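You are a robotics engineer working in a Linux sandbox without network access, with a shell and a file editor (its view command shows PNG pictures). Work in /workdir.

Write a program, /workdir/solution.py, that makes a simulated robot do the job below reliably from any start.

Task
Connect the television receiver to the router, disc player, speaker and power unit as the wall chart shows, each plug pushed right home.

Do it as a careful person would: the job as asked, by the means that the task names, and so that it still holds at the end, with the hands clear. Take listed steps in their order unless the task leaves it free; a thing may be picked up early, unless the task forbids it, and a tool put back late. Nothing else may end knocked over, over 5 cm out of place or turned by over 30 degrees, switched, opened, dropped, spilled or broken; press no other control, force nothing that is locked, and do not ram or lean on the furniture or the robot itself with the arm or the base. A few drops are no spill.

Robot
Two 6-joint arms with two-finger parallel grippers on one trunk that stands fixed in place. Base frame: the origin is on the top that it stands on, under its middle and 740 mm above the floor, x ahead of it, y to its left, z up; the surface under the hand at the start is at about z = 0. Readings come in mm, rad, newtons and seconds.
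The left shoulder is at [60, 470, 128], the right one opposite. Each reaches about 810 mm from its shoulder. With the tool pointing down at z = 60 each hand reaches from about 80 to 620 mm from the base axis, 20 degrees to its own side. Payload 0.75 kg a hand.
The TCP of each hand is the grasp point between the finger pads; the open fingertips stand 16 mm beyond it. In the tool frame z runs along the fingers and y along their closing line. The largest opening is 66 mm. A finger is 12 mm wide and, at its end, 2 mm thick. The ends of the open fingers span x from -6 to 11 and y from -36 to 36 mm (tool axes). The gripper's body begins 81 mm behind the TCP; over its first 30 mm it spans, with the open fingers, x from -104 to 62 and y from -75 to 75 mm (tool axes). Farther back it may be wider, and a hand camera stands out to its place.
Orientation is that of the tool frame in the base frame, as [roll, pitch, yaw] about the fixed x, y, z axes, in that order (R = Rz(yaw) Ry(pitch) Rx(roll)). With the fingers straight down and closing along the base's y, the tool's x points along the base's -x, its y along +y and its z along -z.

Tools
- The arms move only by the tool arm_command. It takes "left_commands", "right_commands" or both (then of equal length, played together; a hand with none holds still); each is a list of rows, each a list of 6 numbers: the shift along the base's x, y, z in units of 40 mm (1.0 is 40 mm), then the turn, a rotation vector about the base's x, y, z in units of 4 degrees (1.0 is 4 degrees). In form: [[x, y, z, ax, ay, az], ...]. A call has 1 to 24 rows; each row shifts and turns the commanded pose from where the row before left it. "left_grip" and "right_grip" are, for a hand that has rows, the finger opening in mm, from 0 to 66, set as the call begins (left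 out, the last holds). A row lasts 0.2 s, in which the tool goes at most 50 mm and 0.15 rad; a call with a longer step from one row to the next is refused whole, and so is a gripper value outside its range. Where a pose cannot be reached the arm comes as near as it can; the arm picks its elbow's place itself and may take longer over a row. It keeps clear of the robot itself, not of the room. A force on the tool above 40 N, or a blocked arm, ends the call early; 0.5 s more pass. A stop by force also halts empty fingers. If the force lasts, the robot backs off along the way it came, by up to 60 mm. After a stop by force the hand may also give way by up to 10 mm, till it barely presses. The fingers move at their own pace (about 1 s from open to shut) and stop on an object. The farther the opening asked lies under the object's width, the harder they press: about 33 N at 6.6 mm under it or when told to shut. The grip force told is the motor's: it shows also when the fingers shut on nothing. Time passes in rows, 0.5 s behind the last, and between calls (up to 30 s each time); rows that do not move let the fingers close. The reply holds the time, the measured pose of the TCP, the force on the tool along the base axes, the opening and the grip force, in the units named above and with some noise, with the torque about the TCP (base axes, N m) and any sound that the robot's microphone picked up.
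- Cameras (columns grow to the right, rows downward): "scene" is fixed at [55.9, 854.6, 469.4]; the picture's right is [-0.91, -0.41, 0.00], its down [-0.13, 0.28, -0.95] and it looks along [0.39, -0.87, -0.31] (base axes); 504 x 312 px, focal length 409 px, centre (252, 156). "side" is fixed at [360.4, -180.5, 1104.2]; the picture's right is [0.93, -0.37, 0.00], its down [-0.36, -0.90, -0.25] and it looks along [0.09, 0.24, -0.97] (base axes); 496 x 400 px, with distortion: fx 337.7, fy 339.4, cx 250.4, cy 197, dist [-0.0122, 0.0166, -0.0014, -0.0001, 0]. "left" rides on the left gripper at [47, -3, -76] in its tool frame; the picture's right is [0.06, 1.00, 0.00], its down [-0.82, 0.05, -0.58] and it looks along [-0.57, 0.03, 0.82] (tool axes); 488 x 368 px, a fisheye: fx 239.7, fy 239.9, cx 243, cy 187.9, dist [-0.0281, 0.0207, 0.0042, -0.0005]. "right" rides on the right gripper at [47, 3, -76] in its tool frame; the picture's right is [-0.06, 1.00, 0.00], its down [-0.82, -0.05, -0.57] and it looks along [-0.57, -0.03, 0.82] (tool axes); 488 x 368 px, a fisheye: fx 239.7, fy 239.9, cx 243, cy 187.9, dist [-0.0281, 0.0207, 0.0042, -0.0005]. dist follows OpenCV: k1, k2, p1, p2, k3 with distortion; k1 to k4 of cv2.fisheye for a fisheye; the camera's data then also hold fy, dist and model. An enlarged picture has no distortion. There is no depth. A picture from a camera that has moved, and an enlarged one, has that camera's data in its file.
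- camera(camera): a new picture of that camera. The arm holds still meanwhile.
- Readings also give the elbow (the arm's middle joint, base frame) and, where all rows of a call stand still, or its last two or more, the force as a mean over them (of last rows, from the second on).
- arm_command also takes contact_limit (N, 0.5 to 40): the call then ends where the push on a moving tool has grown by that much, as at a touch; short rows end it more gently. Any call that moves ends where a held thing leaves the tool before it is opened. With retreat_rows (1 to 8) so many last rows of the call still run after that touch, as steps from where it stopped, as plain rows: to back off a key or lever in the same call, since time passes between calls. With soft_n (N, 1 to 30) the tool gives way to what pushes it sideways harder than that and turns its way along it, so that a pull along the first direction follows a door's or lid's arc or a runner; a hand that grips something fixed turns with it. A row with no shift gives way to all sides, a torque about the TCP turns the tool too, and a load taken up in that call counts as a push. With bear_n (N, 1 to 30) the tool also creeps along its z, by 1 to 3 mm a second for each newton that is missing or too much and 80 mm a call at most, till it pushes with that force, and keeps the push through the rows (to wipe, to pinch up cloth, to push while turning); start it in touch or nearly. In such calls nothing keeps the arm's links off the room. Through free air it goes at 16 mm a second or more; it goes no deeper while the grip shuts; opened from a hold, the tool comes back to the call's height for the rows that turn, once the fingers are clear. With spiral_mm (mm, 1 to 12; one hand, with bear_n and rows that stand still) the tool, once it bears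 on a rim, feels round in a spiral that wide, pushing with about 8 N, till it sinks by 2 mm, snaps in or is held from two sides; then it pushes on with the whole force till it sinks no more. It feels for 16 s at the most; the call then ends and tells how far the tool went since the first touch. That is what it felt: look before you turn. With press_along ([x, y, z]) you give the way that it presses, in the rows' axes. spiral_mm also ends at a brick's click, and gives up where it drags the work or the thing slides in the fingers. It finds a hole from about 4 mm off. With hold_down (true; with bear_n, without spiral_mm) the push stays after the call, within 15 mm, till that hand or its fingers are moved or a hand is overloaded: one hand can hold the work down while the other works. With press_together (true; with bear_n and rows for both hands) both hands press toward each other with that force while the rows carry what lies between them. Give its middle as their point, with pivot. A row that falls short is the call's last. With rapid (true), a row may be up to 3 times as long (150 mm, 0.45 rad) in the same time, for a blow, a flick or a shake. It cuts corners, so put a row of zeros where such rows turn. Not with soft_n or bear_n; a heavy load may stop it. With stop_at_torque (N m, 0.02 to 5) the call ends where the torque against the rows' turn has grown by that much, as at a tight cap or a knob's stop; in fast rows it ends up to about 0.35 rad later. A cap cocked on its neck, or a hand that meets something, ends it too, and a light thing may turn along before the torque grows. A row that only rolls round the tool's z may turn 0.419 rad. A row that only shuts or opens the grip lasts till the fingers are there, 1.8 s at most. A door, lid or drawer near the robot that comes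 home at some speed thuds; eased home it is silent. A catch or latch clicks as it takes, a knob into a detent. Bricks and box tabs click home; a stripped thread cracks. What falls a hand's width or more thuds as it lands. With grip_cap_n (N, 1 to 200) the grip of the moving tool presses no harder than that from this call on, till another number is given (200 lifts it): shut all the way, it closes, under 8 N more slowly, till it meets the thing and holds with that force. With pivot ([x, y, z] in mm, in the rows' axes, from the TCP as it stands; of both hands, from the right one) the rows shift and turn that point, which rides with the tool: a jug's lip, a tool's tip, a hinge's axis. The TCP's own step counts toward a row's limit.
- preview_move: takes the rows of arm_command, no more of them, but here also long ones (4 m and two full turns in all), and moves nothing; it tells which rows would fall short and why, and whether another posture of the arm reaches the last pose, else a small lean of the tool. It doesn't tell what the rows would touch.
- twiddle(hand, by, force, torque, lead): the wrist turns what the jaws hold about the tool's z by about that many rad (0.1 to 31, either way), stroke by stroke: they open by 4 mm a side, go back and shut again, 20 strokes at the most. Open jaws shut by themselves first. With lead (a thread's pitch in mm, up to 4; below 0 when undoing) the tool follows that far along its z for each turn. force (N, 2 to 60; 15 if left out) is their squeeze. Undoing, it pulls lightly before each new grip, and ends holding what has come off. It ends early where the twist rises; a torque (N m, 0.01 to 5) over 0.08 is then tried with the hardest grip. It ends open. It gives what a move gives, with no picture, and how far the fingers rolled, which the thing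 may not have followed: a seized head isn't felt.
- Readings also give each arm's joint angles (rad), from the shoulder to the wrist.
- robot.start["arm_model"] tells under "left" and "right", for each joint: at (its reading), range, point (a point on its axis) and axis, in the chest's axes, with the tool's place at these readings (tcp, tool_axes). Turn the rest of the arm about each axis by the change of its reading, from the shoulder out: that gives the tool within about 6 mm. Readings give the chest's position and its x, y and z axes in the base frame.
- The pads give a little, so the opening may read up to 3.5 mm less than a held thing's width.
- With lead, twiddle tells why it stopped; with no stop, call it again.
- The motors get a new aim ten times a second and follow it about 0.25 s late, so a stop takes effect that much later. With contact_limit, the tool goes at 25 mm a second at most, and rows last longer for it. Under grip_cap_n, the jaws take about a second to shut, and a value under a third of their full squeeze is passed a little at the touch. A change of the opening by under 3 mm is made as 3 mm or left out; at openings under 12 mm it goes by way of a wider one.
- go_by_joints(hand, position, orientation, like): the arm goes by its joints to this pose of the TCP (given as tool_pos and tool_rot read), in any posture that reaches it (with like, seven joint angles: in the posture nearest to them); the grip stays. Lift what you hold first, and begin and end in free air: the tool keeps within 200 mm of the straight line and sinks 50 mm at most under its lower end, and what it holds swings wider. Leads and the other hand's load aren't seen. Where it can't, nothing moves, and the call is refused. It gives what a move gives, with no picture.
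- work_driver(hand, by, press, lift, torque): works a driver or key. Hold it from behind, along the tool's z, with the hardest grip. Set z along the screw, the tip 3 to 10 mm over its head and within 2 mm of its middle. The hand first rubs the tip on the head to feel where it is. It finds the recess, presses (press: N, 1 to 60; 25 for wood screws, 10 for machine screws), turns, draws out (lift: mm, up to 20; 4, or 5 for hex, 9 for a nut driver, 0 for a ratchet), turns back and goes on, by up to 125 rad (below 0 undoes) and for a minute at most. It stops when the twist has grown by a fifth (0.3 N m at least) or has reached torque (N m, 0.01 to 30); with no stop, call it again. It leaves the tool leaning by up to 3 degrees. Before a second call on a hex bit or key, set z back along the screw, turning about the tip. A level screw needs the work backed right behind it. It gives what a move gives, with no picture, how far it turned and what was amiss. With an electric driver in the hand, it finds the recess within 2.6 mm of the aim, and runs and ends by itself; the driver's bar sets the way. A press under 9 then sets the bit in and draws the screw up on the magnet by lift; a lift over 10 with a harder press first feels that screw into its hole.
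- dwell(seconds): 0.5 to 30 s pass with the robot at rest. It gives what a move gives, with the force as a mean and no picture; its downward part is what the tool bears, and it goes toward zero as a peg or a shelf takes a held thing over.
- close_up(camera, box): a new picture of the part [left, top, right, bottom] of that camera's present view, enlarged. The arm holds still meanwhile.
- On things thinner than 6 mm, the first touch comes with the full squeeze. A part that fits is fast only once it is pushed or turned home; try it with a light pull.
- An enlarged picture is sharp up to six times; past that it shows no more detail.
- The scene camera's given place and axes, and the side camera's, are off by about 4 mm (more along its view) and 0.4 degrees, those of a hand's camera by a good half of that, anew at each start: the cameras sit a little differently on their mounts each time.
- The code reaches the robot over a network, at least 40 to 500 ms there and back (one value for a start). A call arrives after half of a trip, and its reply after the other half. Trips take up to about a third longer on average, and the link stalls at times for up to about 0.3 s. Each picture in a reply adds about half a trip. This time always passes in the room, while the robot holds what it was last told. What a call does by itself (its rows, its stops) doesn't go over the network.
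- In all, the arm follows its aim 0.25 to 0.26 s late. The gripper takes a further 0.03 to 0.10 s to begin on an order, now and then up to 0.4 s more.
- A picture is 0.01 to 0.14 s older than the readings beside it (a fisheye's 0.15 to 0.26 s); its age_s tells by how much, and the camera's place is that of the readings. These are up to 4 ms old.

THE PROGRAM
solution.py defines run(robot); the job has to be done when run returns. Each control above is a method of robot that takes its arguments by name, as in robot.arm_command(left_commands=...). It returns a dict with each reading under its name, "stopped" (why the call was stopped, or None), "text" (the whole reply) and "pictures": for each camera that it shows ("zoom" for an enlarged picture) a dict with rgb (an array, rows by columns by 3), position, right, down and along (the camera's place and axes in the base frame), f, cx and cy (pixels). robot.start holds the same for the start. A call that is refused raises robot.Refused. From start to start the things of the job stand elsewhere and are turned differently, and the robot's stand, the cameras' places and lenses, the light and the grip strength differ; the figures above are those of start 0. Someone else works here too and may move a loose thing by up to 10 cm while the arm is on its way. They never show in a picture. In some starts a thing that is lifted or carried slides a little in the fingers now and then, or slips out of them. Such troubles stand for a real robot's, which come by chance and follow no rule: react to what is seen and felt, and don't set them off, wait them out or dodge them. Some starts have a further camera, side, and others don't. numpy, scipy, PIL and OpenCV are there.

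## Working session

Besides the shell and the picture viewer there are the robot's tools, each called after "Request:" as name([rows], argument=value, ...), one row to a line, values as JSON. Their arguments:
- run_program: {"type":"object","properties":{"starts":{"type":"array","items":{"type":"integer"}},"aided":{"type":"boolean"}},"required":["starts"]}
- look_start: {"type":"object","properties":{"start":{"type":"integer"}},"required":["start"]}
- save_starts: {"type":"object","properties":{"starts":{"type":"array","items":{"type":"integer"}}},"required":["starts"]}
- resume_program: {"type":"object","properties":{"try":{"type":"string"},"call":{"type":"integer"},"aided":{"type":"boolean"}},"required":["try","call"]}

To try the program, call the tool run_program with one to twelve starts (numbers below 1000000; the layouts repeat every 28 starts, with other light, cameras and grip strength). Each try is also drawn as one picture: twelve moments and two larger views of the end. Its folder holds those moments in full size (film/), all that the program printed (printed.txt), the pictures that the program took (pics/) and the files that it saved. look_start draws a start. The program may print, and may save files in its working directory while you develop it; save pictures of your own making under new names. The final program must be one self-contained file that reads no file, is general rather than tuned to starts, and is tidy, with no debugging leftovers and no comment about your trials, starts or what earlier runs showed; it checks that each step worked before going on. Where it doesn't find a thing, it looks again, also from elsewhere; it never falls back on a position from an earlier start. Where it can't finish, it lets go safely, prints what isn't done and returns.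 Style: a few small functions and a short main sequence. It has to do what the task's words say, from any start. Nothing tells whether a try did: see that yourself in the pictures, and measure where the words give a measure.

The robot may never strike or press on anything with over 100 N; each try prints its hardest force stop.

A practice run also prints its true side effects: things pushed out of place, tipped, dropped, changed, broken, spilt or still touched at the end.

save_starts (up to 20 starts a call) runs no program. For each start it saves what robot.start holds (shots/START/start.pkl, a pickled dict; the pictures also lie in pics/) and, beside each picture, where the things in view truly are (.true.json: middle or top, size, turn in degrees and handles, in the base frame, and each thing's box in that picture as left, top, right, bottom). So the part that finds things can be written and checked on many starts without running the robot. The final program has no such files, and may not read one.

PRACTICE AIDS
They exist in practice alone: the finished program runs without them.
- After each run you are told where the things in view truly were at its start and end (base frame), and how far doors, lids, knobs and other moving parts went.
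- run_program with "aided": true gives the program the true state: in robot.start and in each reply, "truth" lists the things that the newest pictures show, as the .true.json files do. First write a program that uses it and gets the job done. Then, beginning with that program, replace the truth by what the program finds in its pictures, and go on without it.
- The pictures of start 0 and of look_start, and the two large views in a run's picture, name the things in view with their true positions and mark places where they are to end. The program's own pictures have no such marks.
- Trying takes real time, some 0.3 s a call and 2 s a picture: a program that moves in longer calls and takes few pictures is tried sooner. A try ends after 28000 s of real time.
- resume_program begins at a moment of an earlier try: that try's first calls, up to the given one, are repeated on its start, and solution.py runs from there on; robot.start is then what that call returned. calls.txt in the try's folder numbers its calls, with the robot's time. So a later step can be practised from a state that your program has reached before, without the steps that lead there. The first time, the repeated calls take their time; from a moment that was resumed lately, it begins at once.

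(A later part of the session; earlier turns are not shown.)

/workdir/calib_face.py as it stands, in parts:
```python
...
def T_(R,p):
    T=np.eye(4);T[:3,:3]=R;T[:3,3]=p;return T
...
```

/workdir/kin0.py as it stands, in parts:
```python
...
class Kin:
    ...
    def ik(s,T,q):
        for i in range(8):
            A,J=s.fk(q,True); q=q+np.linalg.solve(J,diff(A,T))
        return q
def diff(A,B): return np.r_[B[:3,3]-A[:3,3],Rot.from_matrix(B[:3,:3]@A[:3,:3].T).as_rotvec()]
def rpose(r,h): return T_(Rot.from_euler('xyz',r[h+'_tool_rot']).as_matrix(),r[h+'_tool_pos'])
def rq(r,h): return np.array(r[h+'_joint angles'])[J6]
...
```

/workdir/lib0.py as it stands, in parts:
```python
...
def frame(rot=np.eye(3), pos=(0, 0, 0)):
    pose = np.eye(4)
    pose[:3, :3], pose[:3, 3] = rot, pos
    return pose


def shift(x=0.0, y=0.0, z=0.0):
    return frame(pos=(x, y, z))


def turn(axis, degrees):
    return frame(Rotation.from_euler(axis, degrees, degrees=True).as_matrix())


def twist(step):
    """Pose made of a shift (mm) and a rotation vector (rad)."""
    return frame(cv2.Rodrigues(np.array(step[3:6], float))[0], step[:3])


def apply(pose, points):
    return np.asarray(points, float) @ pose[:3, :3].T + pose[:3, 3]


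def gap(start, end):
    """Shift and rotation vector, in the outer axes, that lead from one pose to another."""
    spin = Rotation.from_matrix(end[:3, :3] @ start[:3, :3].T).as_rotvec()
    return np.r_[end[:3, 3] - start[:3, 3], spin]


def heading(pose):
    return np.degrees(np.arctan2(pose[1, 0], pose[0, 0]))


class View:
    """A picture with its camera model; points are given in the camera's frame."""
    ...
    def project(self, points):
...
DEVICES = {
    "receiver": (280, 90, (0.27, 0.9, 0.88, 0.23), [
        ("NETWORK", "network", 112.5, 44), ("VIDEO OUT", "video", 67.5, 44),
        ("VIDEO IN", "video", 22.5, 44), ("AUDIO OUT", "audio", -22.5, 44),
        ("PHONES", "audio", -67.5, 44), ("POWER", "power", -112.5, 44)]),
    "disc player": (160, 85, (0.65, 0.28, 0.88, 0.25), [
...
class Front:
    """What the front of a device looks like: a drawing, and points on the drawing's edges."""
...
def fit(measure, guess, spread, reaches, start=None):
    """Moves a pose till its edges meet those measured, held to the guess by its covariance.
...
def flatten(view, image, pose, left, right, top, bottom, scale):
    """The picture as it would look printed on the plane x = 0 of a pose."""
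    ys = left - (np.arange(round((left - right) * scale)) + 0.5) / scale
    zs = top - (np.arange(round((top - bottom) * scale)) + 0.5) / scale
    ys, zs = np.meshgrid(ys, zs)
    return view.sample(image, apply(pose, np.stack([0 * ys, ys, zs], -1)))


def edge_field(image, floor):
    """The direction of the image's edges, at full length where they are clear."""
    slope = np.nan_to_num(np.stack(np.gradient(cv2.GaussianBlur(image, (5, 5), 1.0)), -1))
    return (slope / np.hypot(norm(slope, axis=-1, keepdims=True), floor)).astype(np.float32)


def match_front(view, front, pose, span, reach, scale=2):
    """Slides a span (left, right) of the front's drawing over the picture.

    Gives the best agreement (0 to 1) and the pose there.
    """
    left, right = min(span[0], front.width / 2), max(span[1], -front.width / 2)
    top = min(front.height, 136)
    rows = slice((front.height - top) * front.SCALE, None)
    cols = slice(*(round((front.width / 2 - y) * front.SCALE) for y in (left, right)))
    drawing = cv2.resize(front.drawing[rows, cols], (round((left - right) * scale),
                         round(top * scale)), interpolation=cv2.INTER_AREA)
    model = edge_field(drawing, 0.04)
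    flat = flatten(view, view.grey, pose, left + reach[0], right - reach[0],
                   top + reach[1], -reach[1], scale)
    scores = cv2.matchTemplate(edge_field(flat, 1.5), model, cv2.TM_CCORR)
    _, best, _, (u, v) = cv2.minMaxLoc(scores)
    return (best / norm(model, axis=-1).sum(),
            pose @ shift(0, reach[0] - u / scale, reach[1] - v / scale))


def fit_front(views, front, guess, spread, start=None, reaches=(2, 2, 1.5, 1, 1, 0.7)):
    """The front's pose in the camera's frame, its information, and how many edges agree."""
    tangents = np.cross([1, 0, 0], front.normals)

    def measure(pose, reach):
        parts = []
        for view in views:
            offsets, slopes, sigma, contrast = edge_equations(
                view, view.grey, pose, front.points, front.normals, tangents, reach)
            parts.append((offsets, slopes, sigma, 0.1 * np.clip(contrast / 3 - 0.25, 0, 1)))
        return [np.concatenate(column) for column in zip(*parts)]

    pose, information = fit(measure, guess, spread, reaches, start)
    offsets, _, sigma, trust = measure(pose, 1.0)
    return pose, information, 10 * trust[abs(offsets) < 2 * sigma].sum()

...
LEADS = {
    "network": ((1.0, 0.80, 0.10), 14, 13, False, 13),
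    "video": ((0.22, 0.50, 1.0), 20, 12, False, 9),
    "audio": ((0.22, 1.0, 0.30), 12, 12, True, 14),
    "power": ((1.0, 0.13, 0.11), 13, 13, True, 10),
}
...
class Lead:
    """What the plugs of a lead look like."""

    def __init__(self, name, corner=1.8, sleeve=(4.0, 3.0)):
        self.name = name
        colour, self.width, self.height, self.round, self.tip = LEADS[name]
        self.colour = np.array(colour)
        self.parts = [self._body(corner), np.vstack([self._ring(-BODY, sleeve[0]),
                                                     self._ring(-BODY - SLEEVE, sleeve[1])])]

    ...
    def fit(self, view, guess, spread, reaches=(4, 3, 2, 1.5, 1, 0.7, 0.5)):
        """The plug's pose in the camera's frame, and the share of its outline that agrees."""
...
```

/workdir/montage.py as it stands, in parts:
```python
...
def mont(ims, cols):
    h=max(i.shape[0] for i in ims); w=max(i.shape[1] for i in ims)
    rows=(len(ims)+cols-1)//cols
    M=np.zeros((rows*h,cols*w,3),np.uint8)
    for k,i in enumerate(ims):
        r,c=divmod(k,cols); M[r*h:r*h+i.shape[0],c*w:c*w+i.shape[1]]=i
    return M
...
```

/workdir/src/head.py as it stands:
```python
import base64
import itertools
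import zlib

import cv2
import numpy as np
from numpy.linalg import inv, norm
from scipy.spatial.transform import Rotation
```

View /workdir/v/a.png

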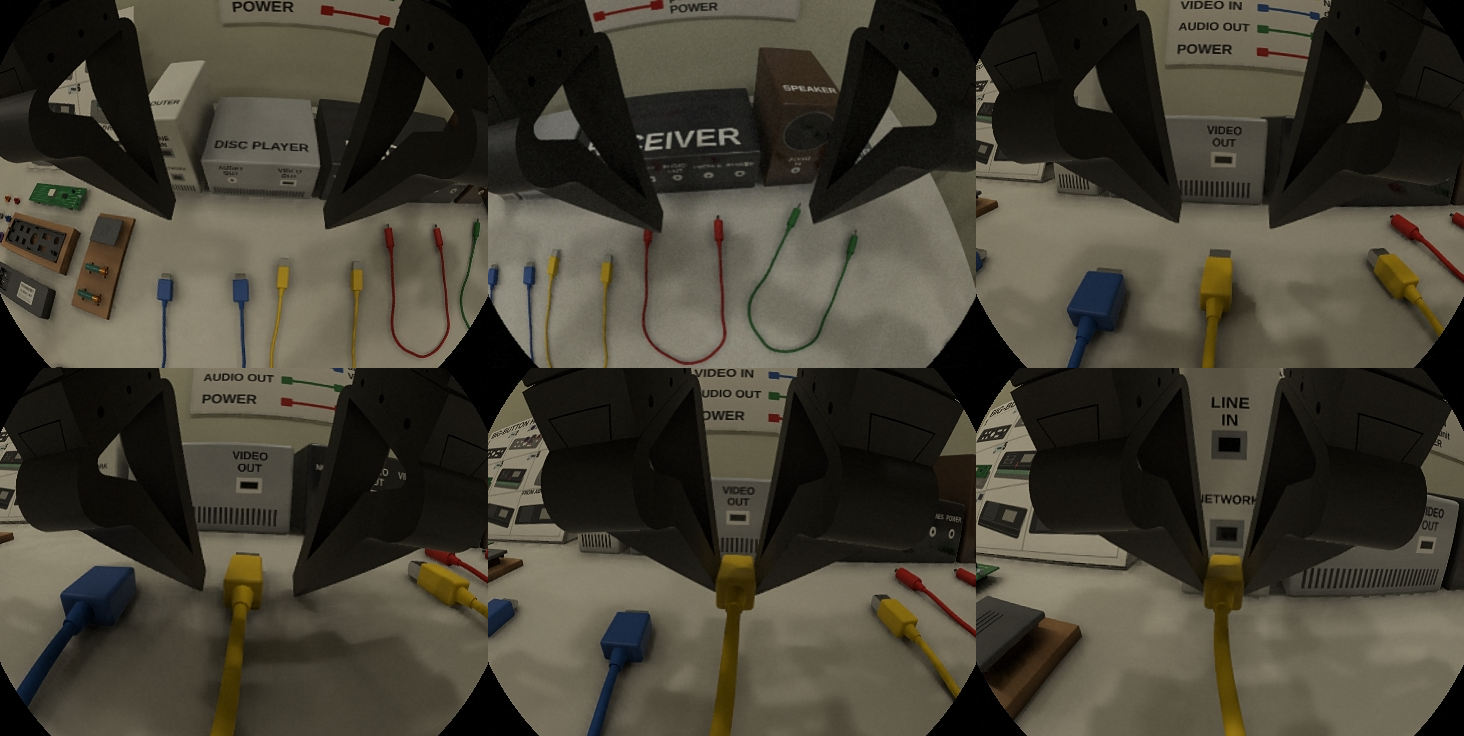

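```bash
cd /workdir; cat > src/e_room.py <<'E'

# ---------------------------------------------------------------- where things stand

ROW = {"receiver": 0, "disc player": 233, "speaker": -197, "router": 360, "power unit": -290}
ARM_DOUBT = np.r_[np.radians([1.5, 1, 1, 3, 3, 3]), [0.001] * 6, [1.5] * 3, [0.003] * 3]
FIT_FLOOR = np.diag([0.3, 0.15, 0.15, 0.0015, 0.002, 0.002]) ** 2


class Room:
    """One Gaussian estimate of the devices' places and of the errors in the arms' readings.

    For each arm: its joints' offsets, their play, and the error of its camera's mount.
    For each device: x, y and yaw of its front.
    """

    def __init__(self):
        self.fronts = {name: Front(name) for name in ROW}
        self.slot = {"left": np.arange(18), "right": np.arange(18, 36)}
        self.slot.update({name: 36 + 3 * k + np.arange(3) for k, name in enumerate(ROW)})
        self.mean = np.r_[np.zeros(36), np.ravel([(480, y - 40, 0) for y in ROW.values()])]
        self.cov = np.diag(np.r_[ARM_DOUBT, ARM_DOUBT, [15, 15, 0.06] * len(ROW)] ** 2)
        self.cov[36:, 36:] += np.kron(np.ones((len(ROW),) * 2), np.diag([30, 60, 0]) ** 2)

    def offsets(self, side, state=None):
        errors = (self.mean if state is None else state)[self.slot[side]]
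        return errors[:6] + errors[6:12]

    def front(self, name, state=None):
        x, y, yaw = (self.mean if state is None else state)[self.slot[name]]
        return twist([x, y, 0, 0, 0, yaw])

    def camera(self, arm, view, state=None):
        """The true pose of the camera that has just taken this view."""
        mount = twist((self.mean if state is None else state)[self.slot[arm.side][12:]])
        tool = arm.forward(arm.joints + self.offsets(arm.side, state))[0]
        return tool @ inv(arm.forward(arm.joints)[0]) @ view.pose @ mount

    def loosen(self, name, doubts):
        self.cov[self.slot[name], self.slot[name]] += np.square(doubts)

    def forget_play(self, side, travelled):
        play, kept = self.slot[side][6:12], np.exp(-travelled / 150)
        self.mean[play] *= kept
        self.cov[play] *= kept
        self.cov[:, play] *= kept
        self.cov[play, play] += (1 - kept ** 2) * ARM_DOUBT[6:12] ** 2

    def _sight(self, arm, view, name, state):
        """The front's pose in the camera's frame, and how it twists with the state."""
        def seen(x):
            return inv(self.camera(arm, view, x)) @ self.front(name, x)

        pose, slopes = seen(state), np.zeros((6, len(state)))
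        for k in np.r_[self.slot[arm.side], self.slot[name]]:
            nudged = state + 1e-4 * (np.arange(len(state)) == k)
            slopes[:, k] = gap(np.eye(4), inv(pose) @ seen(nudged)) / 1e-4
        return pose, slopes

    def _update(self, arm, view, name, measured, information):
        noise = inv(information + 1e-6 * np.eye(6)) + FIT_FLOOR
        state = self.mean
        for _ in range(3):
            pose, slopes = self._sight(arm, view, name, state)
            miss = gap(np.eye(4), inv(pose) @ measured) + slopes @ (state - self.mean)
            weight = inv(slopes @ self.cov @ slopes.T + noise)
            state = self.mean + self.cov @ slopes.T @ weight @ miss
        surprise = miss @ weight @ miss
        if surprise < 60:
            self.cov = self.cov - self.cov @ slopes.T @ weight @ slopes @ self.cov
            self.mean, self.cov = state, (self.cov + self.cov.T) / 2
        return surprise

    def observe(self, arm, view, name, search=False):
        """Refines the estimate by what the view shows of a front; tells whether it was seen."""
        front = self.fronts[name]
        guess, slopes = self._sight(arm, view, name, self.mean)
        spread = slopes @ self.cov @ slopes.T + FIT_FLOOR
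        score, start = search_front(view, front, guess, spread) if search else (1, guess)
        pose, information, support = fit_front([view], front, guess, 4 * spread, start)
        surprise = self._update(arm, view, name, pose, information) if score > 0.3 and support > 60 else -1
        DEBUG(f"obs {arm.side} {name} score {score:.2f} support {support:.0f} surprise {surprise:.1f}", gap(np.eye(4), inv(guess) @ pose) * [1, 1, 1, 57, 57, 57])
        return 0 <= surprise < 60
E
cat >> src/c_fit.py <<'E'

def search_front(view, front, guess, spread):
    """Tries distances and turns all through the spread; gives the best agreement and pose."""
    doubt = 2.5 * np.sqrt(np.diag(spread))
    size = max(front.width, 110)
    steps = np.array([4.0 / size * norm(guess[:3, 3]), 5.0 / size, 12.0 / size])
    grids = [step * np.arange(-round(limit / step), round(limit / step) + 1)
             for step, limit in zip(steps, doubt[[0, 3, 5]])]
    span, reach = (front.width / 2, -front.width / 2), np.ceil(doubt[1:3] + 4)
    _, pose = max((match_front(view, front, guess @ twist([x, 0, 0, roll, 0, yaw]), span, reach, 1)
                   for x, roll, yaw in itertools.product(*grids)), key=lambda found: found[0])
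    return max((match_front(view, front, pose @ twist([x, 0, 0, roll, 0, yaw]), span, (5, 5), 2)
                for x, roll, yaw in itertools.product(*np.outer(steps, [-0.4, 0, 0.4]))),
               key=lambda found: found[0])
E
cat > src/f_arm.py <<'E'

# ---------------------------------------------------------------- an arm

JOINTS = [0, 1, 3, 4, 5, 6]
TRAIL = np.array([3, 13, 6.5, 6, 5, 6]) / 1000     # how far friction keeps a joint off its aim
LEVER = np.array([1, 1, 1, 200, 200, 200])         # weighs turns against shifts
DOWN = frame(np.diag([-1.0, 1.0, -1.0]))           # fingers down, camera on the robot's side


def tool_pose(x, y, z, yaw=0, lean=0):
    return shift(x, y, z) @ turn("z", yaw) @ turn("y", -lean) @ DOWN


class Arm:
    """Moves a hand to true poses, making up for its joints' offsets and friction."""

    def __init__(self, robot, side, room):
        self.robot, self.side, self.room = robot, side, room
        start, model = robot.start, robot.start["arm_model"][side]
        self.home, self.limits, self.pivots, axes = (
            np.array(model[key])[JOINTS] for key in ("at", "range", "point", "axis"))
        self.axes = axes / norm(axes, axis=1)[:, None]
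        self.chest, self.tool = (
            frame(Rotation.from_matrix(np.transpose(axes)).as_matrix(), place) for axes, place in (
                (start["chest axes"], start["chest position"]), (model["tool_axes"], model["tcp"])))
        self._read(start)
        self.aim, self.sag = self.joints, np.zeros(6)

    def forward(self, joints):
        """The tool's pose at these joint angles, and how it moves with each of them."""
        pose, axes, pivots = self.chest, [], []
        for axis, pivot, angle in zip(self.axes, self.pivots, joints - self.home):
            axes.append(pose[:3, :3] @ axis)
            pivots.append(apply(pose, pivot))
            rot = cv2.Rodrigues(axis * angle)[0]
            pose = pose @ frame(rot, pivot - rot @ pivot)
        pose = pose @ self.tool
        return pose, np.vstack([np.cross(axes, pose[:3, 3] - np.array(pivots)).T, np.transpose(axes)])

    def solve(self, pose, joints, rounds=4):
        for _ in range(rounds):
            now, slopes = self.forward(joints)
            slopes = slopes * LEVER[:, None]
            joints = joints + np.linalg.solve(slopes.T @ slopes + 30 * np.eye(6),
                                              slopes.T @ (gap(now, pose) * LEVER))
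        return joints

    def _read(self, reply):
        self.reply = reply
        self.opening, self.force = reply[self.side + "_opening"], np.array(reply[self.side + "_ft_force"])
        read = frame(Rotation.from_euler("xyz", reply[self.side + "_tool_rot"]).as_matrix(),
                     reply[self.side + "_tool_pos"])
        self.joints = self.solve(read, np.array(reply[self.side + "_joint angles"])[JOINTS], 2)

    @property
    def true_joints(self):
        return self.joints + self.room.offsets(self.side)

    @property
    def pose(self):
        return self.forward(self.true_joints)[0]

    def line(self, target, joints, step=25):
        """True joint angles along the straight way to a pose; None if the arm can't follow it."""
        start = self.forward(joints)[0]
        way = gap(start, target)
        count = int(norm(way * [1, 1, 1, 300, 300, 300]) / step) + 1
        path = []
        for part in np.arange(1, count + 1) / count:
            pose = shift(*start[:3, 3]) @ twist(way * part) @ frame(start[:3, :3])
            joints = self.solve(pose, joints)
            if norm(gap(self.forward(joints)[0], pose) * LEVER) > 2:
                return None
            path.append(joints)
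        return path

    def play(self, aims, grip=None, **options):
        """Sends joint aims as rows of the tool's pose; gives the reason of a stop, if any."""
        if grip is not None:
            options[self.side + "_grip"] = grip
        poses = [self.forward(aim)[0] for aim in [self.aim, *aims]]
        rows = [list(gap(a, b) / np.repeat([40, np.radians(4)], 3)) for a, b in zip(poses, poses[1:])]
        before = self.pose
        for first in range(0, len(rows), 24):
            self._read(self.robot.arm_command(**{self.side + "_commands": rows[first:first + 24]},
                                              **options))
            if self.reply["stopped"]:
                break
        self.aim = self.joints if self.reply["stopped"] else aims[-1]
        self.room.forget_play(self.side, norm(gap(before, self.pose) * LEVER))
        return self.reply["stopped"]

    def follow(self, path, grip=None, free=True, **options):
        """Goes through true joint angles, each aim as far ahead as its joint will trail."""
        aims, last, earlier = [], self.true_joints, self.joints
        lead = self.aim - self.joints - self.sag
        for joints in path:
            before = self.joints + self.sag + lead if not aims else aims[-1]
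            lead = np.where(abs(joints - last) > 0.0007, TRAIL * np.sign(joints - last), lead)
            aims.append(joints - self.room.offsets(self.side) + self.sag + lead)
            last = joints
        stopped = self.play(aims + aims[-1:], grip, **options)
        if free and not stopped:
            lag = self.aim - self.joints
            moved = (abs(self.joints - earlier) > 0.0007) & (abs(lead) == TRAIL)
            self.sag = np.where(moved, lag - lead, np.clip(self.sag, lag - 0.8 * TRAIL, lag + 0.8 * TRAIL))
        return stopped

    def move(self, target, step=25, **options):
        return self.follow(self.line(target, self.true_joints, step), **options)

    def view(self, box=None):
        if box is None:
            return View(self.robot.camera(camera=self.side)["pictures"][self.side])
        return View(self.robot.close_up(camera=self.side, box=[int(v) for v in box])["pictures"]["zoom"])
E
cat > dbg.py <<'E'

import pickle, time
np.set_printoptions(suppress=True, linewidth=200, precision=2)
def DEBUG(*a): print(*a)
def truth(r):
    t=r['truth']; return t['things'] if isinstance(t,dict) else t
E
cat > t1.py <<'E'
def run(robot):
    room=Room(); arms={s:Arm(robot,s,room) for s in('left','right')}; log=[]
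    TR={}
    def note(r):
        for t in truth(r): TR[t['name']]=t
    for s,sg in(('left',1),('right',-1)): arms[s].move(tool_pose(270,sg*330,250))
    for s,sg in(('left',1),('right',-1)):
        a=arms[s]
        def look(p,names,search):
            a.move(p); r=robot.close_up(camera=s,box=[113,0,373,200]); note(r); v=View(r['pictures']['zoom']); log.append((s,a.joints,r['pictures']['zoom']))
            print('pose err',gap(a.pose,p)*[1,1,1,57,57,57],'sag',a.sag*1000)
            for n in names:
                t=time.time(); room.observe(a,v,n,search); print(round(time.time()-t,1))
        look(tool_pose(290,sg*20-30,200,0,42),['receiver'],True)
        F=room.front('receiver')
        near=['disc player','router'] if sg>0 else ['speaker','power unit']
        look(shift(*apply(room.front(near[0]),[-170,sg*50,170]))@tool_pose(0,0,0,0,38),near,True)
        look(shift(*apply(F,[-130,sg*150,140]))@tool_pose(0,0,0,-sg*25,25),['receiver'],True)
        look(shift(*apply(room.front(near[0]),[-120,-sg*10,130]))@tool_pose(0,0,0,sg*22,30),near,True)
        print(s,'off',np.degrees(room.mean[room.slot[s]][:6]),room.mean[room.slot[s]][12:],'sd',np.degrees(np.sqrt(np.diag(room.cov))[room.slot[s]][:6]),np.sqrt(np.diag(room.cov))[room.slot[s]][12:15])
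        a.move(tool_pose(270,sg*100,250)); r=robot.camera(camera=s); log.append((s,a.joints,r['pictures'][s],truth(r),room.camera(a,View(r['pictures'][s]))))
        a.move(tool_pose(270,sg*330,250)); r=robot.camera(camera=s); log.append((s,a.joints,r['pictures'][s],truth(r),room.camera(a,View(r['pictures'][s]))))
    for n in ROW:
        c=apply(room.front(n),[75,0,0]); print(n,c,heading(room.front(n)).round(1),TR.get(n,{}).get('centre'),TR.get(n,{}).get('yaw'))
    pickle.dump(log,open('log.pkl','wb'))
E
cat > build.sh <<'E'
cat src/head.py src/[a-y]_*.py dbg.py > lib0.py; cat lib0.py $1 > solution.py
E
sh build.sh t1.py; python -c "import solution"
```

```text
(no output)
```

Request:
run_program(starts=[4], aided=true)

```text
start 4: the program ran to its end; ended at 106 s after 26 calls; force stops 0; side effects: none; picture: runs/011_start4/film.png
truly, at the start (base frame, mm): network lead middle [207.0, -43.0, 4.0]; network plug middle [326.0, -28.0, 7.0], turned -111.0 degrees; network plug middle [311.0, -123.0, 7.0], turned -108.0 degrees; video lead middle [227.0, 111.0, 3.0]; video plug middle [365.0, 132.0, 6.0], turned -93.0 degrees; video plug middle [305.0, 26.0, 6.0], turned -107.0 degrees; audio lead middle [305.0, -318.0, 3.0]; audio plug middle [430.0, -295.0, 6.0], turned -104.0 degrees; audio plug middle [406.0, -396.0, 6.0], turned -104.0 degrees; power lead middle [279.0, -115.0, 3.0]; power plug middle [396.0, -69.0, 7.0], turned -93.0 degrees; power plug middle [390.0, -173.0, 7.0], turned -93.0 degrees; speaker middle [574.0, -292.0, 85.0], turned -90.0 degrees; power unit middle [552.0, -392.0, 45.0], turned -94.0 degrees; receiver middle [574.0, -95.0, 45.0], turned -90.0 degrees; disc player middle [574.0, 138.0, 43.0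], turned -90.0 degrees
truly, at the end (base frame, mm): network lead middle [207.0, -43.0, 4.0]; network plug middle [326.0, -28.0, 7.0], turned -111.0 degrees; network plug middle [311.0, -123.0, 7.0], turned -108.0 degrees; video lead middle [227.0, 111.0, 3.0]; video plug middle [365.0, 132.0, 6.0], turned -93.0 degrees; video plug middle [305.0, 26.0, 6.0], turned -107.0 degrees; audio lead middle [305.0, -318.0, 3.0]; audio plug middle [430.0, -295.0, 6.0], turned -104.0 degrees; audio plug middle [406.0, -396.0, 6.0], turned -104.0 degrees; power lead middle [279.0, -115.0, 3.0]; power plug middle [396.0, -69.0, 7.0], turned -93.0 degrees; power plug middle [390.0, -173.0, 7.0], turned -93.0 degrees; copper-ended battery middle [295.0, 375.0, 13.0], turned -90.0 degrees; copper-ended battery middle [340.0, 375.0, 13.0], turned -90.0 degrees; battery rest middle [355.0, 375.0, 9.0], turned -90.0 degrees; battery lid middle [405.0, 375.0, 18.0], turned -90.0 degrees
] sag [ -0.47   3.61 -24.58   4.88  11.38   1.68]
obs left receiver score 0.67 support 1180 surprise 2.5 [ 18.08 -62.23   2.07   0.83   0.61  -1.65]
94.7
pose err [-1.14  2.41 -9.52  0.94 -0.07 -0.17] sag [  2.91  11.86   0.09 -12.1   -0.97  18.9 ]
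obs left disc player score 0.84 support 1209 surprise 2.8 [ 4.25 -1.75 -3.04  0.11 -0.2  -0.99]
0.5
obs left router score 0.87 support 616 surprise 0.9 [ 6.21 -4.48 -0.15 -0.08 -0.21 -0.47]
0.3
pose err [ 0.37 -2.64 11.17 -0.9  -1.15 -0.17] sag [  8.37  -2.34  -8.76 -22.97  -0.41  24.3 ]
obs left receiver score 0.52 support 959 surprise 2.3 [-0.19  1.72 -0.28 -0.09  0.01  0.32]
0.5
pose err [-0.67 -0.17 -3.41  0.01  1.79  0.03] sag [ -0.53   6.85 -20.92   8.68   8.01  -0.58]
obs left disc player score 0.78 support 1102 surprise 6.0 [ 0.46  1.38 -1.78 -0.05 -0.08  0.03]
0.3
obs left router score 0.75 support 535 surprise 0.8 [ 0.07  0.   -0.17 -0.06 -0.07 -0.36]
0.2
left off [-0.02  0.71 -0.73 -0.03  0.53  1.89] [ 0.57 -0.52 -1.55 -0.    0.    0.  ] sd [1.08 0.22 0.33 0.16 0.24 0.36] [1.15 1.11 1.02]
pose err [-0.    2.7  10.    1.17  0.18 -0.23] sag [ -3.66   2.49 -27.96  10.57   9.82  -7.6 ]
obs right receiver score 0.71 support 1515 surprise 5.3 [ 6.28 12.32  9.67  1.13 -2.14 -0.75]
35.8
pose err [ -1.56  -2.08 -11.1   -0.81   0.56   0.02] sag [-3.07 14.22 -1.53 -5.7  -7.28 10.22]
obs right speaker score 0.79 support 496 surprise 0.8 [-2.29 -0.52 -2.18 -0.07 -0.13  0.72]
0.4
obs right power unit score 0.87 support 484 surprise 4.9 [-22.85  -3.08   0.37   0.21  -0.4   -3.32]
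0.2
pose err [ 0.49  1.52  9.94  0.17 -1.05  0.09] sag [  4.86  -2.26 -13.96 -19.52   6.46  21.21]
obs right receiver score 0.47 support 1047 surprise 3.6 [-1.12 -1.71  2.3   0.14 -0.67 -0.37]
0.5
pose err [-2.24 -0.99 -3.9   0.46  1.65  0.4 ] sag [ -7.16  -2.44 -10.84  15.46   0.02 -14.36]
obs right speaker score 0.79 support 471 surprise 1.2 [ 0.43 -0.49 -0.07 -0.18 -0.05 -0.02]
0.2
obs right power unit score 0.88 support 479 surprise 0.6 [ 0.19 -0.06  0.23 -0.04 -0.07 -0.18]
0.2
right off [-1.04 -0.3  -0.16  2.32  0.45 -2.86] [-2.47  0.05  0.1   0.    0.    0.  ] sd [0.19 0.2  0.27 0.16 0.22 0.32] [1.05 1.13 1.06]
receiver [576.45 -95.9    0.  ] -0.1 [574.0, -95.0, 45.0] -90.0
disc player [576.32 136.95   0.  ] -0.3 [574.0, 138.0, 43.0] -90.0
speaker [ 574.33 -292.97    0.  ] -0.0 [574.0, -292.0, 85.0] -90.0
router [576.92 261.69   0.  ] 0.3 [574.0, 262.0, 80.0] -90.0
power unit [ 552.37 -393.44    0.  ] -3.9 [552.0, -392.0, 45.0] -94.0
```

```bash
cd /workdir; cat > lag.py <<'E'
from kin0 import *
import glob
L=pickle.load(open('ident3.pkl','rb'))
print(type(L),len(L))
for f in glob.glob('runs/01*'): print(f)
E
python lag.py; tail -5 solution.py | head -3; head -30 ident3.py; cat runs/011_start4/calls.txt | cut -c1-200 | head -12
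```

```text
<class 'tuple'> 4
runs/011_start4
runs/010_start3
        a.move(tool_pose(270,sg*100,250)); r=robot.camera(camera=s); log.append((s,a.joints,r['pictures'][s],truth(r),room.camera(a,View(r['pictures'][s]))))
        a.move(tool_pose(270,sg*330,250)); r=robot.camera(camera=s); log.append((s,a.joints,r['pictures'][s],truth(r),room.camera(a,View(r['pictures'][s]))))
    for n in ROW:
import pickle
from lib0 import *
from kin0 import Kin,rpose,rq
from scipy.optimize import least_squares
np.set_printoptions(suppress=True,linewidth=160)
st,x0,y0,log=pickle.load(open('ident3.pkl','rb')); out=pickle.load(open('ident3fit.pkl','rb'))
for h in ('left','right'):
    K=Kin(st,h); O=[o for o in out if o[0]==h and o[6]>300]
    M=np.mean([gap(np.eye(4),inv(rpose(o[3],h))@o[4]) for o in O],0); M=twist(M)
    D=[]
    for o in O:
        q=K.ik(o[4]@inv(M),rq(o[3],h)); D.append((o[1],q,o[5],o[2]))
    def res(x,D):
        return np.array([gap(K.fk(q+x[:6])@M@twist(x[6:12])@shift(0,0,89),shift(*x[12:14])@Ct@shift(0,0,89)) for t,q,Ct,Tc in D])
    W=[d for d in D if d[0] in('wide','base')]
    s=least_squares(lambda x:np.r_[(res(x,W)*[1,1,1,200,200,200]).ravel(),x[6:9]/2,x[9:12]/.004,x[12:]/.4,x[:6]/.04],np.zeros(14))
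    print(h,np.degrees(s.x[:6]).round(2),s.x[6:9].round(1),np.degrees(s.x[9:12]).round(2),s.x[12:].round(1))
    R=res(s.x,W); R[:,3:]*=57.3; print(R.round(2))
    for tag in ['j0','j1','j2','j3','j4','j5']:
        S=[d for d in D if d[0]==tag]
        if S: R=res(s.x,S); R[:,3:]*=57.3; print(tag,len(S),R.mean(0).round(2),R.std(0).round(2))
    if h=='left':
      q0=D[13][1]
      for tag in ['j0','j1','j2','j3','j4','j5']:
        j=int(tag[1]); print(tag)
        S=[d for d in D if d[0]==tag]
        print(np.array([(K.ik(d[3],d[1])-d[1])[j]*1000 for d in S]).round(1)); print(np.array([(d[1]-q0)[j]*1000 for d in S]).round(1))
        print(np.array([(K.ik(d[2]@inv(M@twist(s.x[6:12])),d[1])-d[1]-s.x[:6])[j]*1000 for d in S]).round(1))
1 3.2 s arm_command
2 4.7 s arm_command
3 8.9 s arm_command
4 9.0 s close_up
5 41.5 s arm_command
6 41.6 s close_up
7 45.1 s arm_command
8 45.2 s close_up
9 48.7 s arm_command
10 48.8 s close_up
11 52.4 s arm_command
12 52.4 s camera
```

```bash
cd /workdir; cat > lag.py <<'E'
from kin0 import *
st,x0,y0,log=pickle.load(open('ident3.pkl','rb'))
for h in ('left','right'):
    K=Kin(st,h); prev=None; pT=rpose(st,h); pq=K.q0
    print(h,st[h+'_tool_pos'],st[h+'_tool_rot'])
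    for hh,tag,T,r,z in log:
        if hh!=h or tag not in('wide','base'): continue
        q=K.ik(rpose(r,h),rq(r,h)); qa=K.ik(T,q)
        d=diff(pT,T); Tb=T_(Rot.from_rotvec(-.1*d[3:]).as_matrix()@T[:3,:3],T[:3,3]-.1*d[:3]); v=qa-K.ik(Tb,q)
        print(np.round((qa-q)*1000).astype(int),np.round(v*1000).astype(int),np.degrees(q).round())
        pT=T
E
python lag.py
```

```text
left [299.1, 188.6, 249.4] [3.129, -0.009, 3.138]
[  0  15  -9 -10   1   3] [ -8  37  12 -13 -70 -24] [ 45.  16. 100.  -7.  54.  33.]
[-2 -8 -3  4  6 -3] [ 28 -12  14 -49  40  98] [ 60.   3. 115. -43.  59.  96.]
[ -3  11 -31  11  10 -14] [ 10  35 -24 -16  11  27] [ 67.  21. 107. -55.  62. 116.]
[  2  -2  -4 -35   7  35] [ -65  -31   26  131  -96 -234] [ 45.  -4. 137. -57.  12.  68.]
[ -1  11 -16  -9   7  12] [ -6  21 -45  27  60   7] [ 44.   4. 114. -20.  46.  51.]
[  4   7 -16  -6  11   7] [ 33  41 -58 -30  11  16] [ 69.  21.  91. -41.  48.  73.]
[ 3 -4 -3 -3  9 12] [ 11 -40  54 -34  21  48] [ 74.  -3. 127. -69.  51. 108.]
[ -5  13 -18   4   2   4] [-22  19 -19  33  -1 -23] [ 62.   5. 119. -52.  48.  97.]
[ -5  14 -39  17  19 -19] [  2  55 -98  24  45 -20] [ 64.  33.  75. -36.  66.  87.]
[ -1 -15  -6   8   8   3] [ 27 -16  45 -24  24  55] [ 77.  19. 107. -57.  71. 120.]
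[ -2 -10 -11   8  12  -5] [ -44   -4   -6   74  -47 -134] [ 56.   9. 114. -43.  36.  72.]
[ -8  12 -31   7  20  -2] [ -4  32 -66  29  61  21] [ 56.  23.  82. -21.  70.  78.]
[ -7  10 -30  10  11  -4] [ 27  31 -22 -42  22  35] [ 74.  35.  77. -48.  74. 105.]
[  5  -8  -6 -29   3  30] [ -86  -21   19  165   -1 -280] [ 39.   3. 120.  -6.  33.  14.]
[  0  14 -32   5  18  -8] [ 21  63 -98 -21  60  55] [ 57.  31.  83. -41.  51.  78.]
[ -2  11 -31   2  20  -1] [ -1   8 -12   2   2  -3] [ 56.  36.  77. -40.  52.  76.]
[  0 -15 -29   8  19  -8] [0 0 0 0 0 0] [ 56.  37.  76. -40.  52.  77.]
right [343.9, -80.3, 248.2] [-3.129, -0.009, -3.136]
[  4  23 -32 -13   7  11] [ -5   8  59 -36 -98   0] [ 52.  19.  97. -14.  48.  42.]
[  1  20 -29   6  11   4] [  0  12 -36   6  42  43] [ 54.  24.  78. -14.  72.  69.]
[  2  -8 -26  -2   5   3] [  2  -3  -3   1  -8 -38] [ 56.  24.  77. -14.  68.  48.]
[ -3   2 -17   8   8   0] [ 25   6   6 -31  33  78] [ 71.  20.  88. -40.  75.  99.]
[  3   5 -23  -3  11   4] [ -37    1    9   74  -50 -147] [ 54.  13. 105. -25.  36.  44.]
[ 16  23 -16  -2  27  18] [  32  -20   48 -106   28  122] [ 67.  -5. 137. -87.  28. 111.]
[  2  28 -28  -4  13  14] [-22  16 -43  52  47 -36] [ 55.  -1. 116. -35.  46.  69.]
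[  0  21 -20  -4   7   7] [ 26  11 -12 -19   6  19] [ 72.   4. 112. -47.  49.  84.]
[  2  24 -32   4  16   3] [  9  24 -28 -17  14  15] [ 78.  16.  98. -59.  56.  96.]
[  2  21 -30   4   2  -2] [ 0  3 -2 -7 -8 -1] [ 78.  19.  97. -63.  52.  96.]
[ -1   4 -21  10  10  -2] [ -7 -12  17   5 -17 -12] [ 75.  12. 107. -61.  42.  91.]
[ -5   4 -27  12   7   7] [-5  0 -7 20 42 24] [ 76.  12. 105. -51.  69. 105.]
[  1  25 -32   5  12   4] [-21  24 -47  45   5 -68] [ 62.  19.  85. -29.  62.  68.]
[  7  28 -47   0  18   3] [  2  24 -10 -22 -21  11] [ 63.  32.  82. -39.  48.  73.]
[  2  19 -36   0  20   1] [-12   1  -5  -1   8   6] [ 57.  32.  80. -40.  52.  78.]
[  1  24 -50  16  28 -11] [ -1   9 -12   2   2  -3] [ 57.  37.  75. -40.  53.  76.]
[  5   1 -44   7  26  -6] [0 0 0 0 0 0] [ 57.  38.  74. -40.  53.  76.]
```

```bash
cd /workdir; python - <<'E'
s=open('src/c_fit.py').read()
a=s.index('def match_front'); b=s.index('def fit_front'); c=s.index('def search_front')
new='''def search_front(view, front, guess, spread):
    """Slides the front's drawing over the picture at all likely distances and turns, ever finer.

    Gives the best agreement (0 to 1) and the front's pose there.
    """
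    doubt = 2.5 * np.sqrt(np.diag(spread))
    limits, reach, found = doubt[[0, 3, 5]], doubt[1:3] + 4, [(0, guess)]
    for scale in (0.5, 1, 2):
        model = edge_field(cv2.resize(front.drawing, None, None, *[scale / front.SCALE] * 2,
                                      cv2.INTER_AREA), 0.04)
        grey = cv2.GaussianBlur(view.grey, (0, 0), 0.4 * view.lens["f"] / norm(guess[:3, 3]) / scale)
        side, rise = np.ceil(reach / 2) * 2

        def match(pose):
            flat = flatten(view, grey, pose, front.width / 2 + side, -front.width / 2 - side,
                           front.height + rise, -rise, scale)
            _, best, _, (u, v) = cv2.minMaxLoc(
                cv2.matchTemplate(edge_field(flat, 1.5), model, cv2.TM_CCORR))
            return best / norm(model, axis=-1).sum(), pose @ shift(0, side - u / scale, rise - v / scale)

        steps = np.array([4 * norm(guess[:3, 3]), 5, 12]) / max(front.width, front.height) / scale
        grids = [step * np.arange(-n, n + 1) for step, n in zip(steps, np.round(limits / steps))]
        found = sorted((match(pose @ twist([x, 0, 0, roll, 0, yaw])) for _, pose in found
                        for x, roll, yaw in itertools.product(*grids)),
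                       key=lambda result: -result[0])[:3 if scale < 1 else 1]
        limits, reach = np.minimum(limits, 0.6 * steps), np.minimum(reach, 4 / scale + 4)
    return found[0]


'''
s=s[:a]+new+s[b:c].rstrip()+'\n\n'
open('src/c_fit.py','w').write(s)
E
sh build.sh t1.py; cat > ts.py <<'E'
from lib0 import *
log=pickle.load(open('runs/011_start4/log.pkl','rb'))
class Rb: start=pickle.load(open('shots/4/start.pkl','rb'))
room=Room(); arms={s:Arm(Rb,s,room) for s in('left','right')}
k=0
for l in log:
    if len(l)>3: continue
    s,q,p=l; a=arms[s]; a.joints=q; v=View(p); room.forget_play(s,300)
    near=['disc player','router'] if s=='left' else ['speaker','power unit']
    for n in (['receiver'] if k%2==0 else near):
        t=time.time(); room.observe(a,v,n,True); print(round(time.time()-t,1))
    k+=1
cv2.imwrite('v/a.png',__import__('montage').mont([np.ascontiguousarray((l[2]['rgb'])[::-1,::-1,::-1]) for l in log[:6]],3))
E
python ts.py
```

```text
obs left receiver score 0.65 support 1181 surprise 2.5 [ 18.07 -62.23   2.07   0.83   0.61  -1.65]
5.1
obs left disc player score 0.83 support 1209 surprise 2.7 [ 4.26 -1.75 -3.04  0.11 -0.2  -0.99]
0.4
obs left router score 0.86 support 616 surprise 0.9 [ 6.13 -4.5  -0.15 -0.08 -0.21 -0.43]
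0.2
obs left receiver score 0.52 support 959 surprise 2.3 [-0.24  1.68 -0.43 -0.07  0.03  0.31]
0.6
obs left disc player score 0.80 support 1101 surprise 6.0 [ 0.46  1.41 -1.83 -0.04 -0.08  0.03]
0.1
obs left router score 0.75 support 533 surprise 0.7 [ 0.06  0.   -0.17 -0.06 -0.07 -0.34]
0.1
obs right receiver score 0.72 support 1514 surprise 5.2 [ 6.36 12.33  9.67  1.13 -2.14 -0.73]
2.8
obs right speaker score 0.79 support 496 surprise 0.8 [-2.26 -0.47 -2.18 -0.07 -0.12  0.69]
0.5
obs right power unit score 0.87 support 484 surprise 4.9 [-22.84  -3.07   0.37   0.2   -0.39  -3.34]
0.2
obs right receiver score 0.47 support 1047 surprise 3.3 [-1.08 -1.65  2.22  0.13 -0.65 -0.36]
0.7
obs right speaker score 0.78 support 471 surprise 1.1 [ 0.44 -0.49 -0.04 -0.18 -0.06 -0.04]
0.2
obs right power unit score 0.88 support 479 surprise 0.6 [ 0.18 -0.05  0.24 -0.04 -0.07 -0.17]
0.1
```

View /workdir/v/a.png

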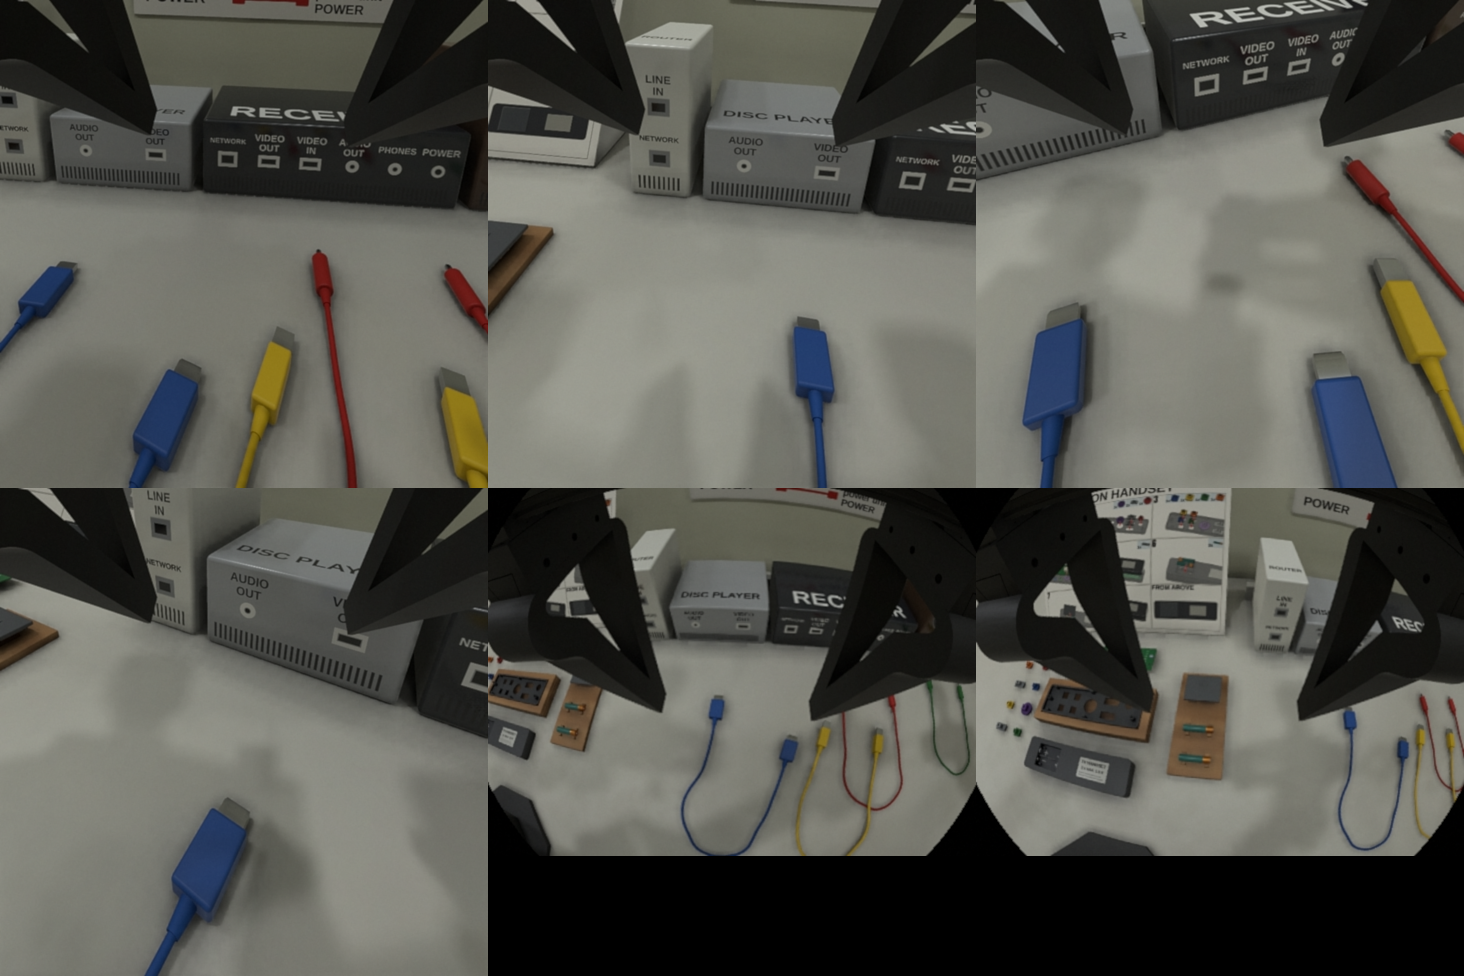

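```bash
cd /workdir; python - <<'E'
s=open('src/d_plugs.py').read()
s=s.replace("(1.0, 0.80, 0.10)","(1.0, 0.83, 0.16)").replace("(0.22, 0.50, 1.0)","(0.3, 0.52, 1.0)").replace("(0.22, 1.0, 0.30)","(0.45, 1.0, 0.5)").replace("(1.0, 0.13, 0.11)","(1.0, 0.22, 0.2)").replace("sleeve=(4.0, 3.0)","sleeve=(3.8, 2.8)")
open('src/d_plugs.py','w').write(s)
E
cat > tcommon.py <<'E'
LOG=[]
def DEBUG(*a):
    if VERB: print(*a)
VERB=False
def box_round(arm, point, size):
    """The part of the hand camera's picture round a point in the camera's frame."""
    u,v=View(arm.robot.start['pictures'][arm.side]).project(np.array(point,float))
    u,v=np.clip(u,size/2,488-size/2),np.clip(v,size/2,368-size/2)
    return [u-size/2,v-size/2,u+size/2,v+size/2]
def cam_now(arm):
    st=arm.robot.start
    M=inv(arm.forward(arm.home)[0])@View(st['pictures'][arm.side]).pose
    return arm.pose@M@twist(arm.room.mean[arm.room.slot[arm.side][12:]])
def calibrate(robot):
    room=Room(); arms={s:Arm(robot,s,room) for s in('left','right')}
    for s,sg in(('left',1),('right',-1)): arms[s].move(tool_pose(270,sg*330,250))
    for s,sg in(('left',1),('right',-1)):
        a=arms[s]
        def look(p,names):
            a.move(p); v=a.view([113,0,373,260])
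            for n in names:
                if not room.observe(a,v,n,True): print('NOT SEEN',s,n)
        look(tool_pose(290,sg*20-30,200,0,42),['receiver'])
        F=room.front('receiver')
        near=['disc player','router'] if sg>0 else ['speaker','power unit']
        look(shift(*apply(room.front(near[0]),[-170,sg*50,170]))@tool_pose(0,0,0,0,38),near)
        look(shift(*apply(F,[-130,sg*150,140]))@tool_pose(0,0,0,-sg*25,25),['receiver'])
        look(shift(*apply(room.front(near[0]),[-120,-sg*10,130]))@tool_pose(0,0,0,sg*22,30),near)
        a.move(tool_pose(270,sg*330,250))
    return room,arms
def true_plugs(r,lead):
    return [shift(*t['centre'][:2],lead.height/2)@turn('z',t['yaw']+90)@shift(20-lead.tip/2) for t in truth(r) if t['name']==lead.name+' plug']
def show(g): return np.round(g*[1,1,1,57.3,57.3,57.3],1)
def settle(a,target,tol=1.0,tries=5):
    for k in range(tries):
        a.move(target,step=10); e=gap(a.pose,target); DEBUG('  settle',show(e),(a.sag*1000).round())
        if norm(e[:3])<tol: break
    return e
def pick(a,lead,plug,lean):
    def grasp_at(plug):
        L=np.radians(lean)
        return shift(*plug[:2,3],0)@turn('z',heading(plug))@tool_pose(-25,0,16*np.cos(L)+6*np.sin(L),0,lean)
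    g=grasp_at(plug)
    a.move(shift(z=110)@g,grip=lead.width+16)
    hover=shift(z=35)@g@shift(0,0,-12)
    a.move(hover,step=15)
    v=a.view(box_round(a,apply(inv(cam_now(a))@plug,[-15,0,0]),140)); C=a.room.camera(a,v)
    T,sh=lead.fit(v,inv(C)@plug,np.diag([4,4,1,.03,.03,.07])**2,(4,3,3,2,1.5,1,.7,.5)); LOG.append(('hover',lead.name,v.lens,T,inv(C)@plug))
    print(' hover fit',round(sh,2),show(gap(plug,C@T)))
    plug=C@T; g=grasp_at(plug)
    settle(a,shift(z=12)@g,2,2)
    a.move(shift(z=-3)@g,step=5,free=False); print(' down',show(gap(g,a.pose)),a.force)
    a.play([a.aim],grip=0); a.play([a.aim]*2)
    held=inv(a.pose)@plug
    print(' gripped',a.opening,show(gap(g,a.pose)))
    a.move(shift(z=50)@a.pose,step=12)
    return look_held(a,lead,held,np.diag([2.5,2,1.5,.04,.06,.03])**2)
def look_held(a,lead,held,spread):
    v=a.view([173,70,313,210]); M=inv(a.pose)@a.room.camera(a,v)
    T,sh=lead.fit(v,inv(M)@held,spread,(3,2,1.5,1,.7,.5,.5)); LOG.append(('held',lead.name,v.lens,T,inv(M)@held))
    print(' held fit',round(sh,2),show(gap(np.eye(4),inv(held)@M@T)),'in tool',(M@T)[:3,3].round(1))
    return M@T
def socket_pose(room,dev,label):
    y,z=[(y,z) for l,k,y,z in DEVICES[dev][3] if l==label][0]
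    return room.front(dev)@shift(0,y,z)
def tplug(r,lead,near):
    ts=[t for t in truth(r) if t['name']==lead.name+' plug']
    if not ts: return None
    t=min(ts,key=lambda t:norm(np.array(t['centre'])-near[:3,3])); return t['centre'],t['yaw']+90,t['tilt']
E
cat > t2.py <<'E'
def run(robot):
    global VERB
    room,arms=calibrate(robot)
    for name,side,dev,label in [('network','left','receiver','NETWORK'),('video','left','disc player','VIDEO OUT'),('power','right','receiver','POWER'),('audio','right','speaker','AUDIO IN')]:
        a=arms[side]; lead=Lead(name); sg=1 if side=='left' else -1
        S=socket_pose(room,dev,label); print('==',name)
        a.move(tool_pose(300,S[1,3],250),grip=66); P=true_plugs(robot.camera(camera=side),lead)
        plug=min(P,key=lambda p:abs(p[1,3]-S[1,3]))
        held=pick(a,lead,plug,40)
        at=lambda x,y=0,z=0: socket_pose(room,dev,label)@shift(x-lead.tip,y,z)@inv(held)
        a.move(at(-45,0,40),step=20); v=a.view([133,0,353,220]); VERB=True; room.observe(a,v,dev); LOG.append(('front',name,v.lens))
        a.move(at(-25),step=10)
        held=look_held(a,lead,held,np.diag([1,1,1,.03,.05,.03])**2)
        v=a.view([133,40,353,260]); room.observe(a,v,dev); LOG.append(('front',name,v.lens))
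        for x in (-18,-12,-7,-3): a.move(at(x),step=5); print('  step',show(gap(at(x),a.pose)))
        VERB=False
        r=robot.close_up(camera=side,box=[173,70,313,210]); LOG.append(('pre',name,r['pictures']['zoom'])); print(' truth',tplug(r,lead,S))
        st=a.play([a.aim]*5,bear_n=20,press_along=[1,0,0],spiral_mm=4)
        print(a.reply['text'][:300].split('\n')[:2],[l for l in a.reply['text'].split('\n') if not l.startswith(('left_','right_','chest','t:'))],show(gap(at(lead.tip),a.pose)),a.force)
        r=robot.close_up(camera=side,box=[173,70,313,210]); LOG.append(('post',name,r['pictures']['zoom'])); print(' truth',tplug(r,lead,S))
        a.aim=a.joints
        a.play([a.aim]*2,grip=lead.width+12)
        a.move(shift(-15,0,50)@a.pose,step=10)
        r=robot.close_up(camera=side,box=[143,0,343,200]); LOG.append(('after',name,r['pictures']['zoom'])); print(' truth',tplug(r,lead,S))
        a.move(tool_pose(300,S[1,3],250)); a.move(tool_pose(270,sg*330,250))
        pickle.dump(LOG,open('log.pkl','wb'))
E
cat > build.sh <<'E'
cat src/head.py src/[a-y]_*.py dbg.py > lib0.py; cat lib0.py $@ > solution.py; python -c "import solution"
E
sh build.sh tcommon.py t2.py
```

```text
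(no output)
```

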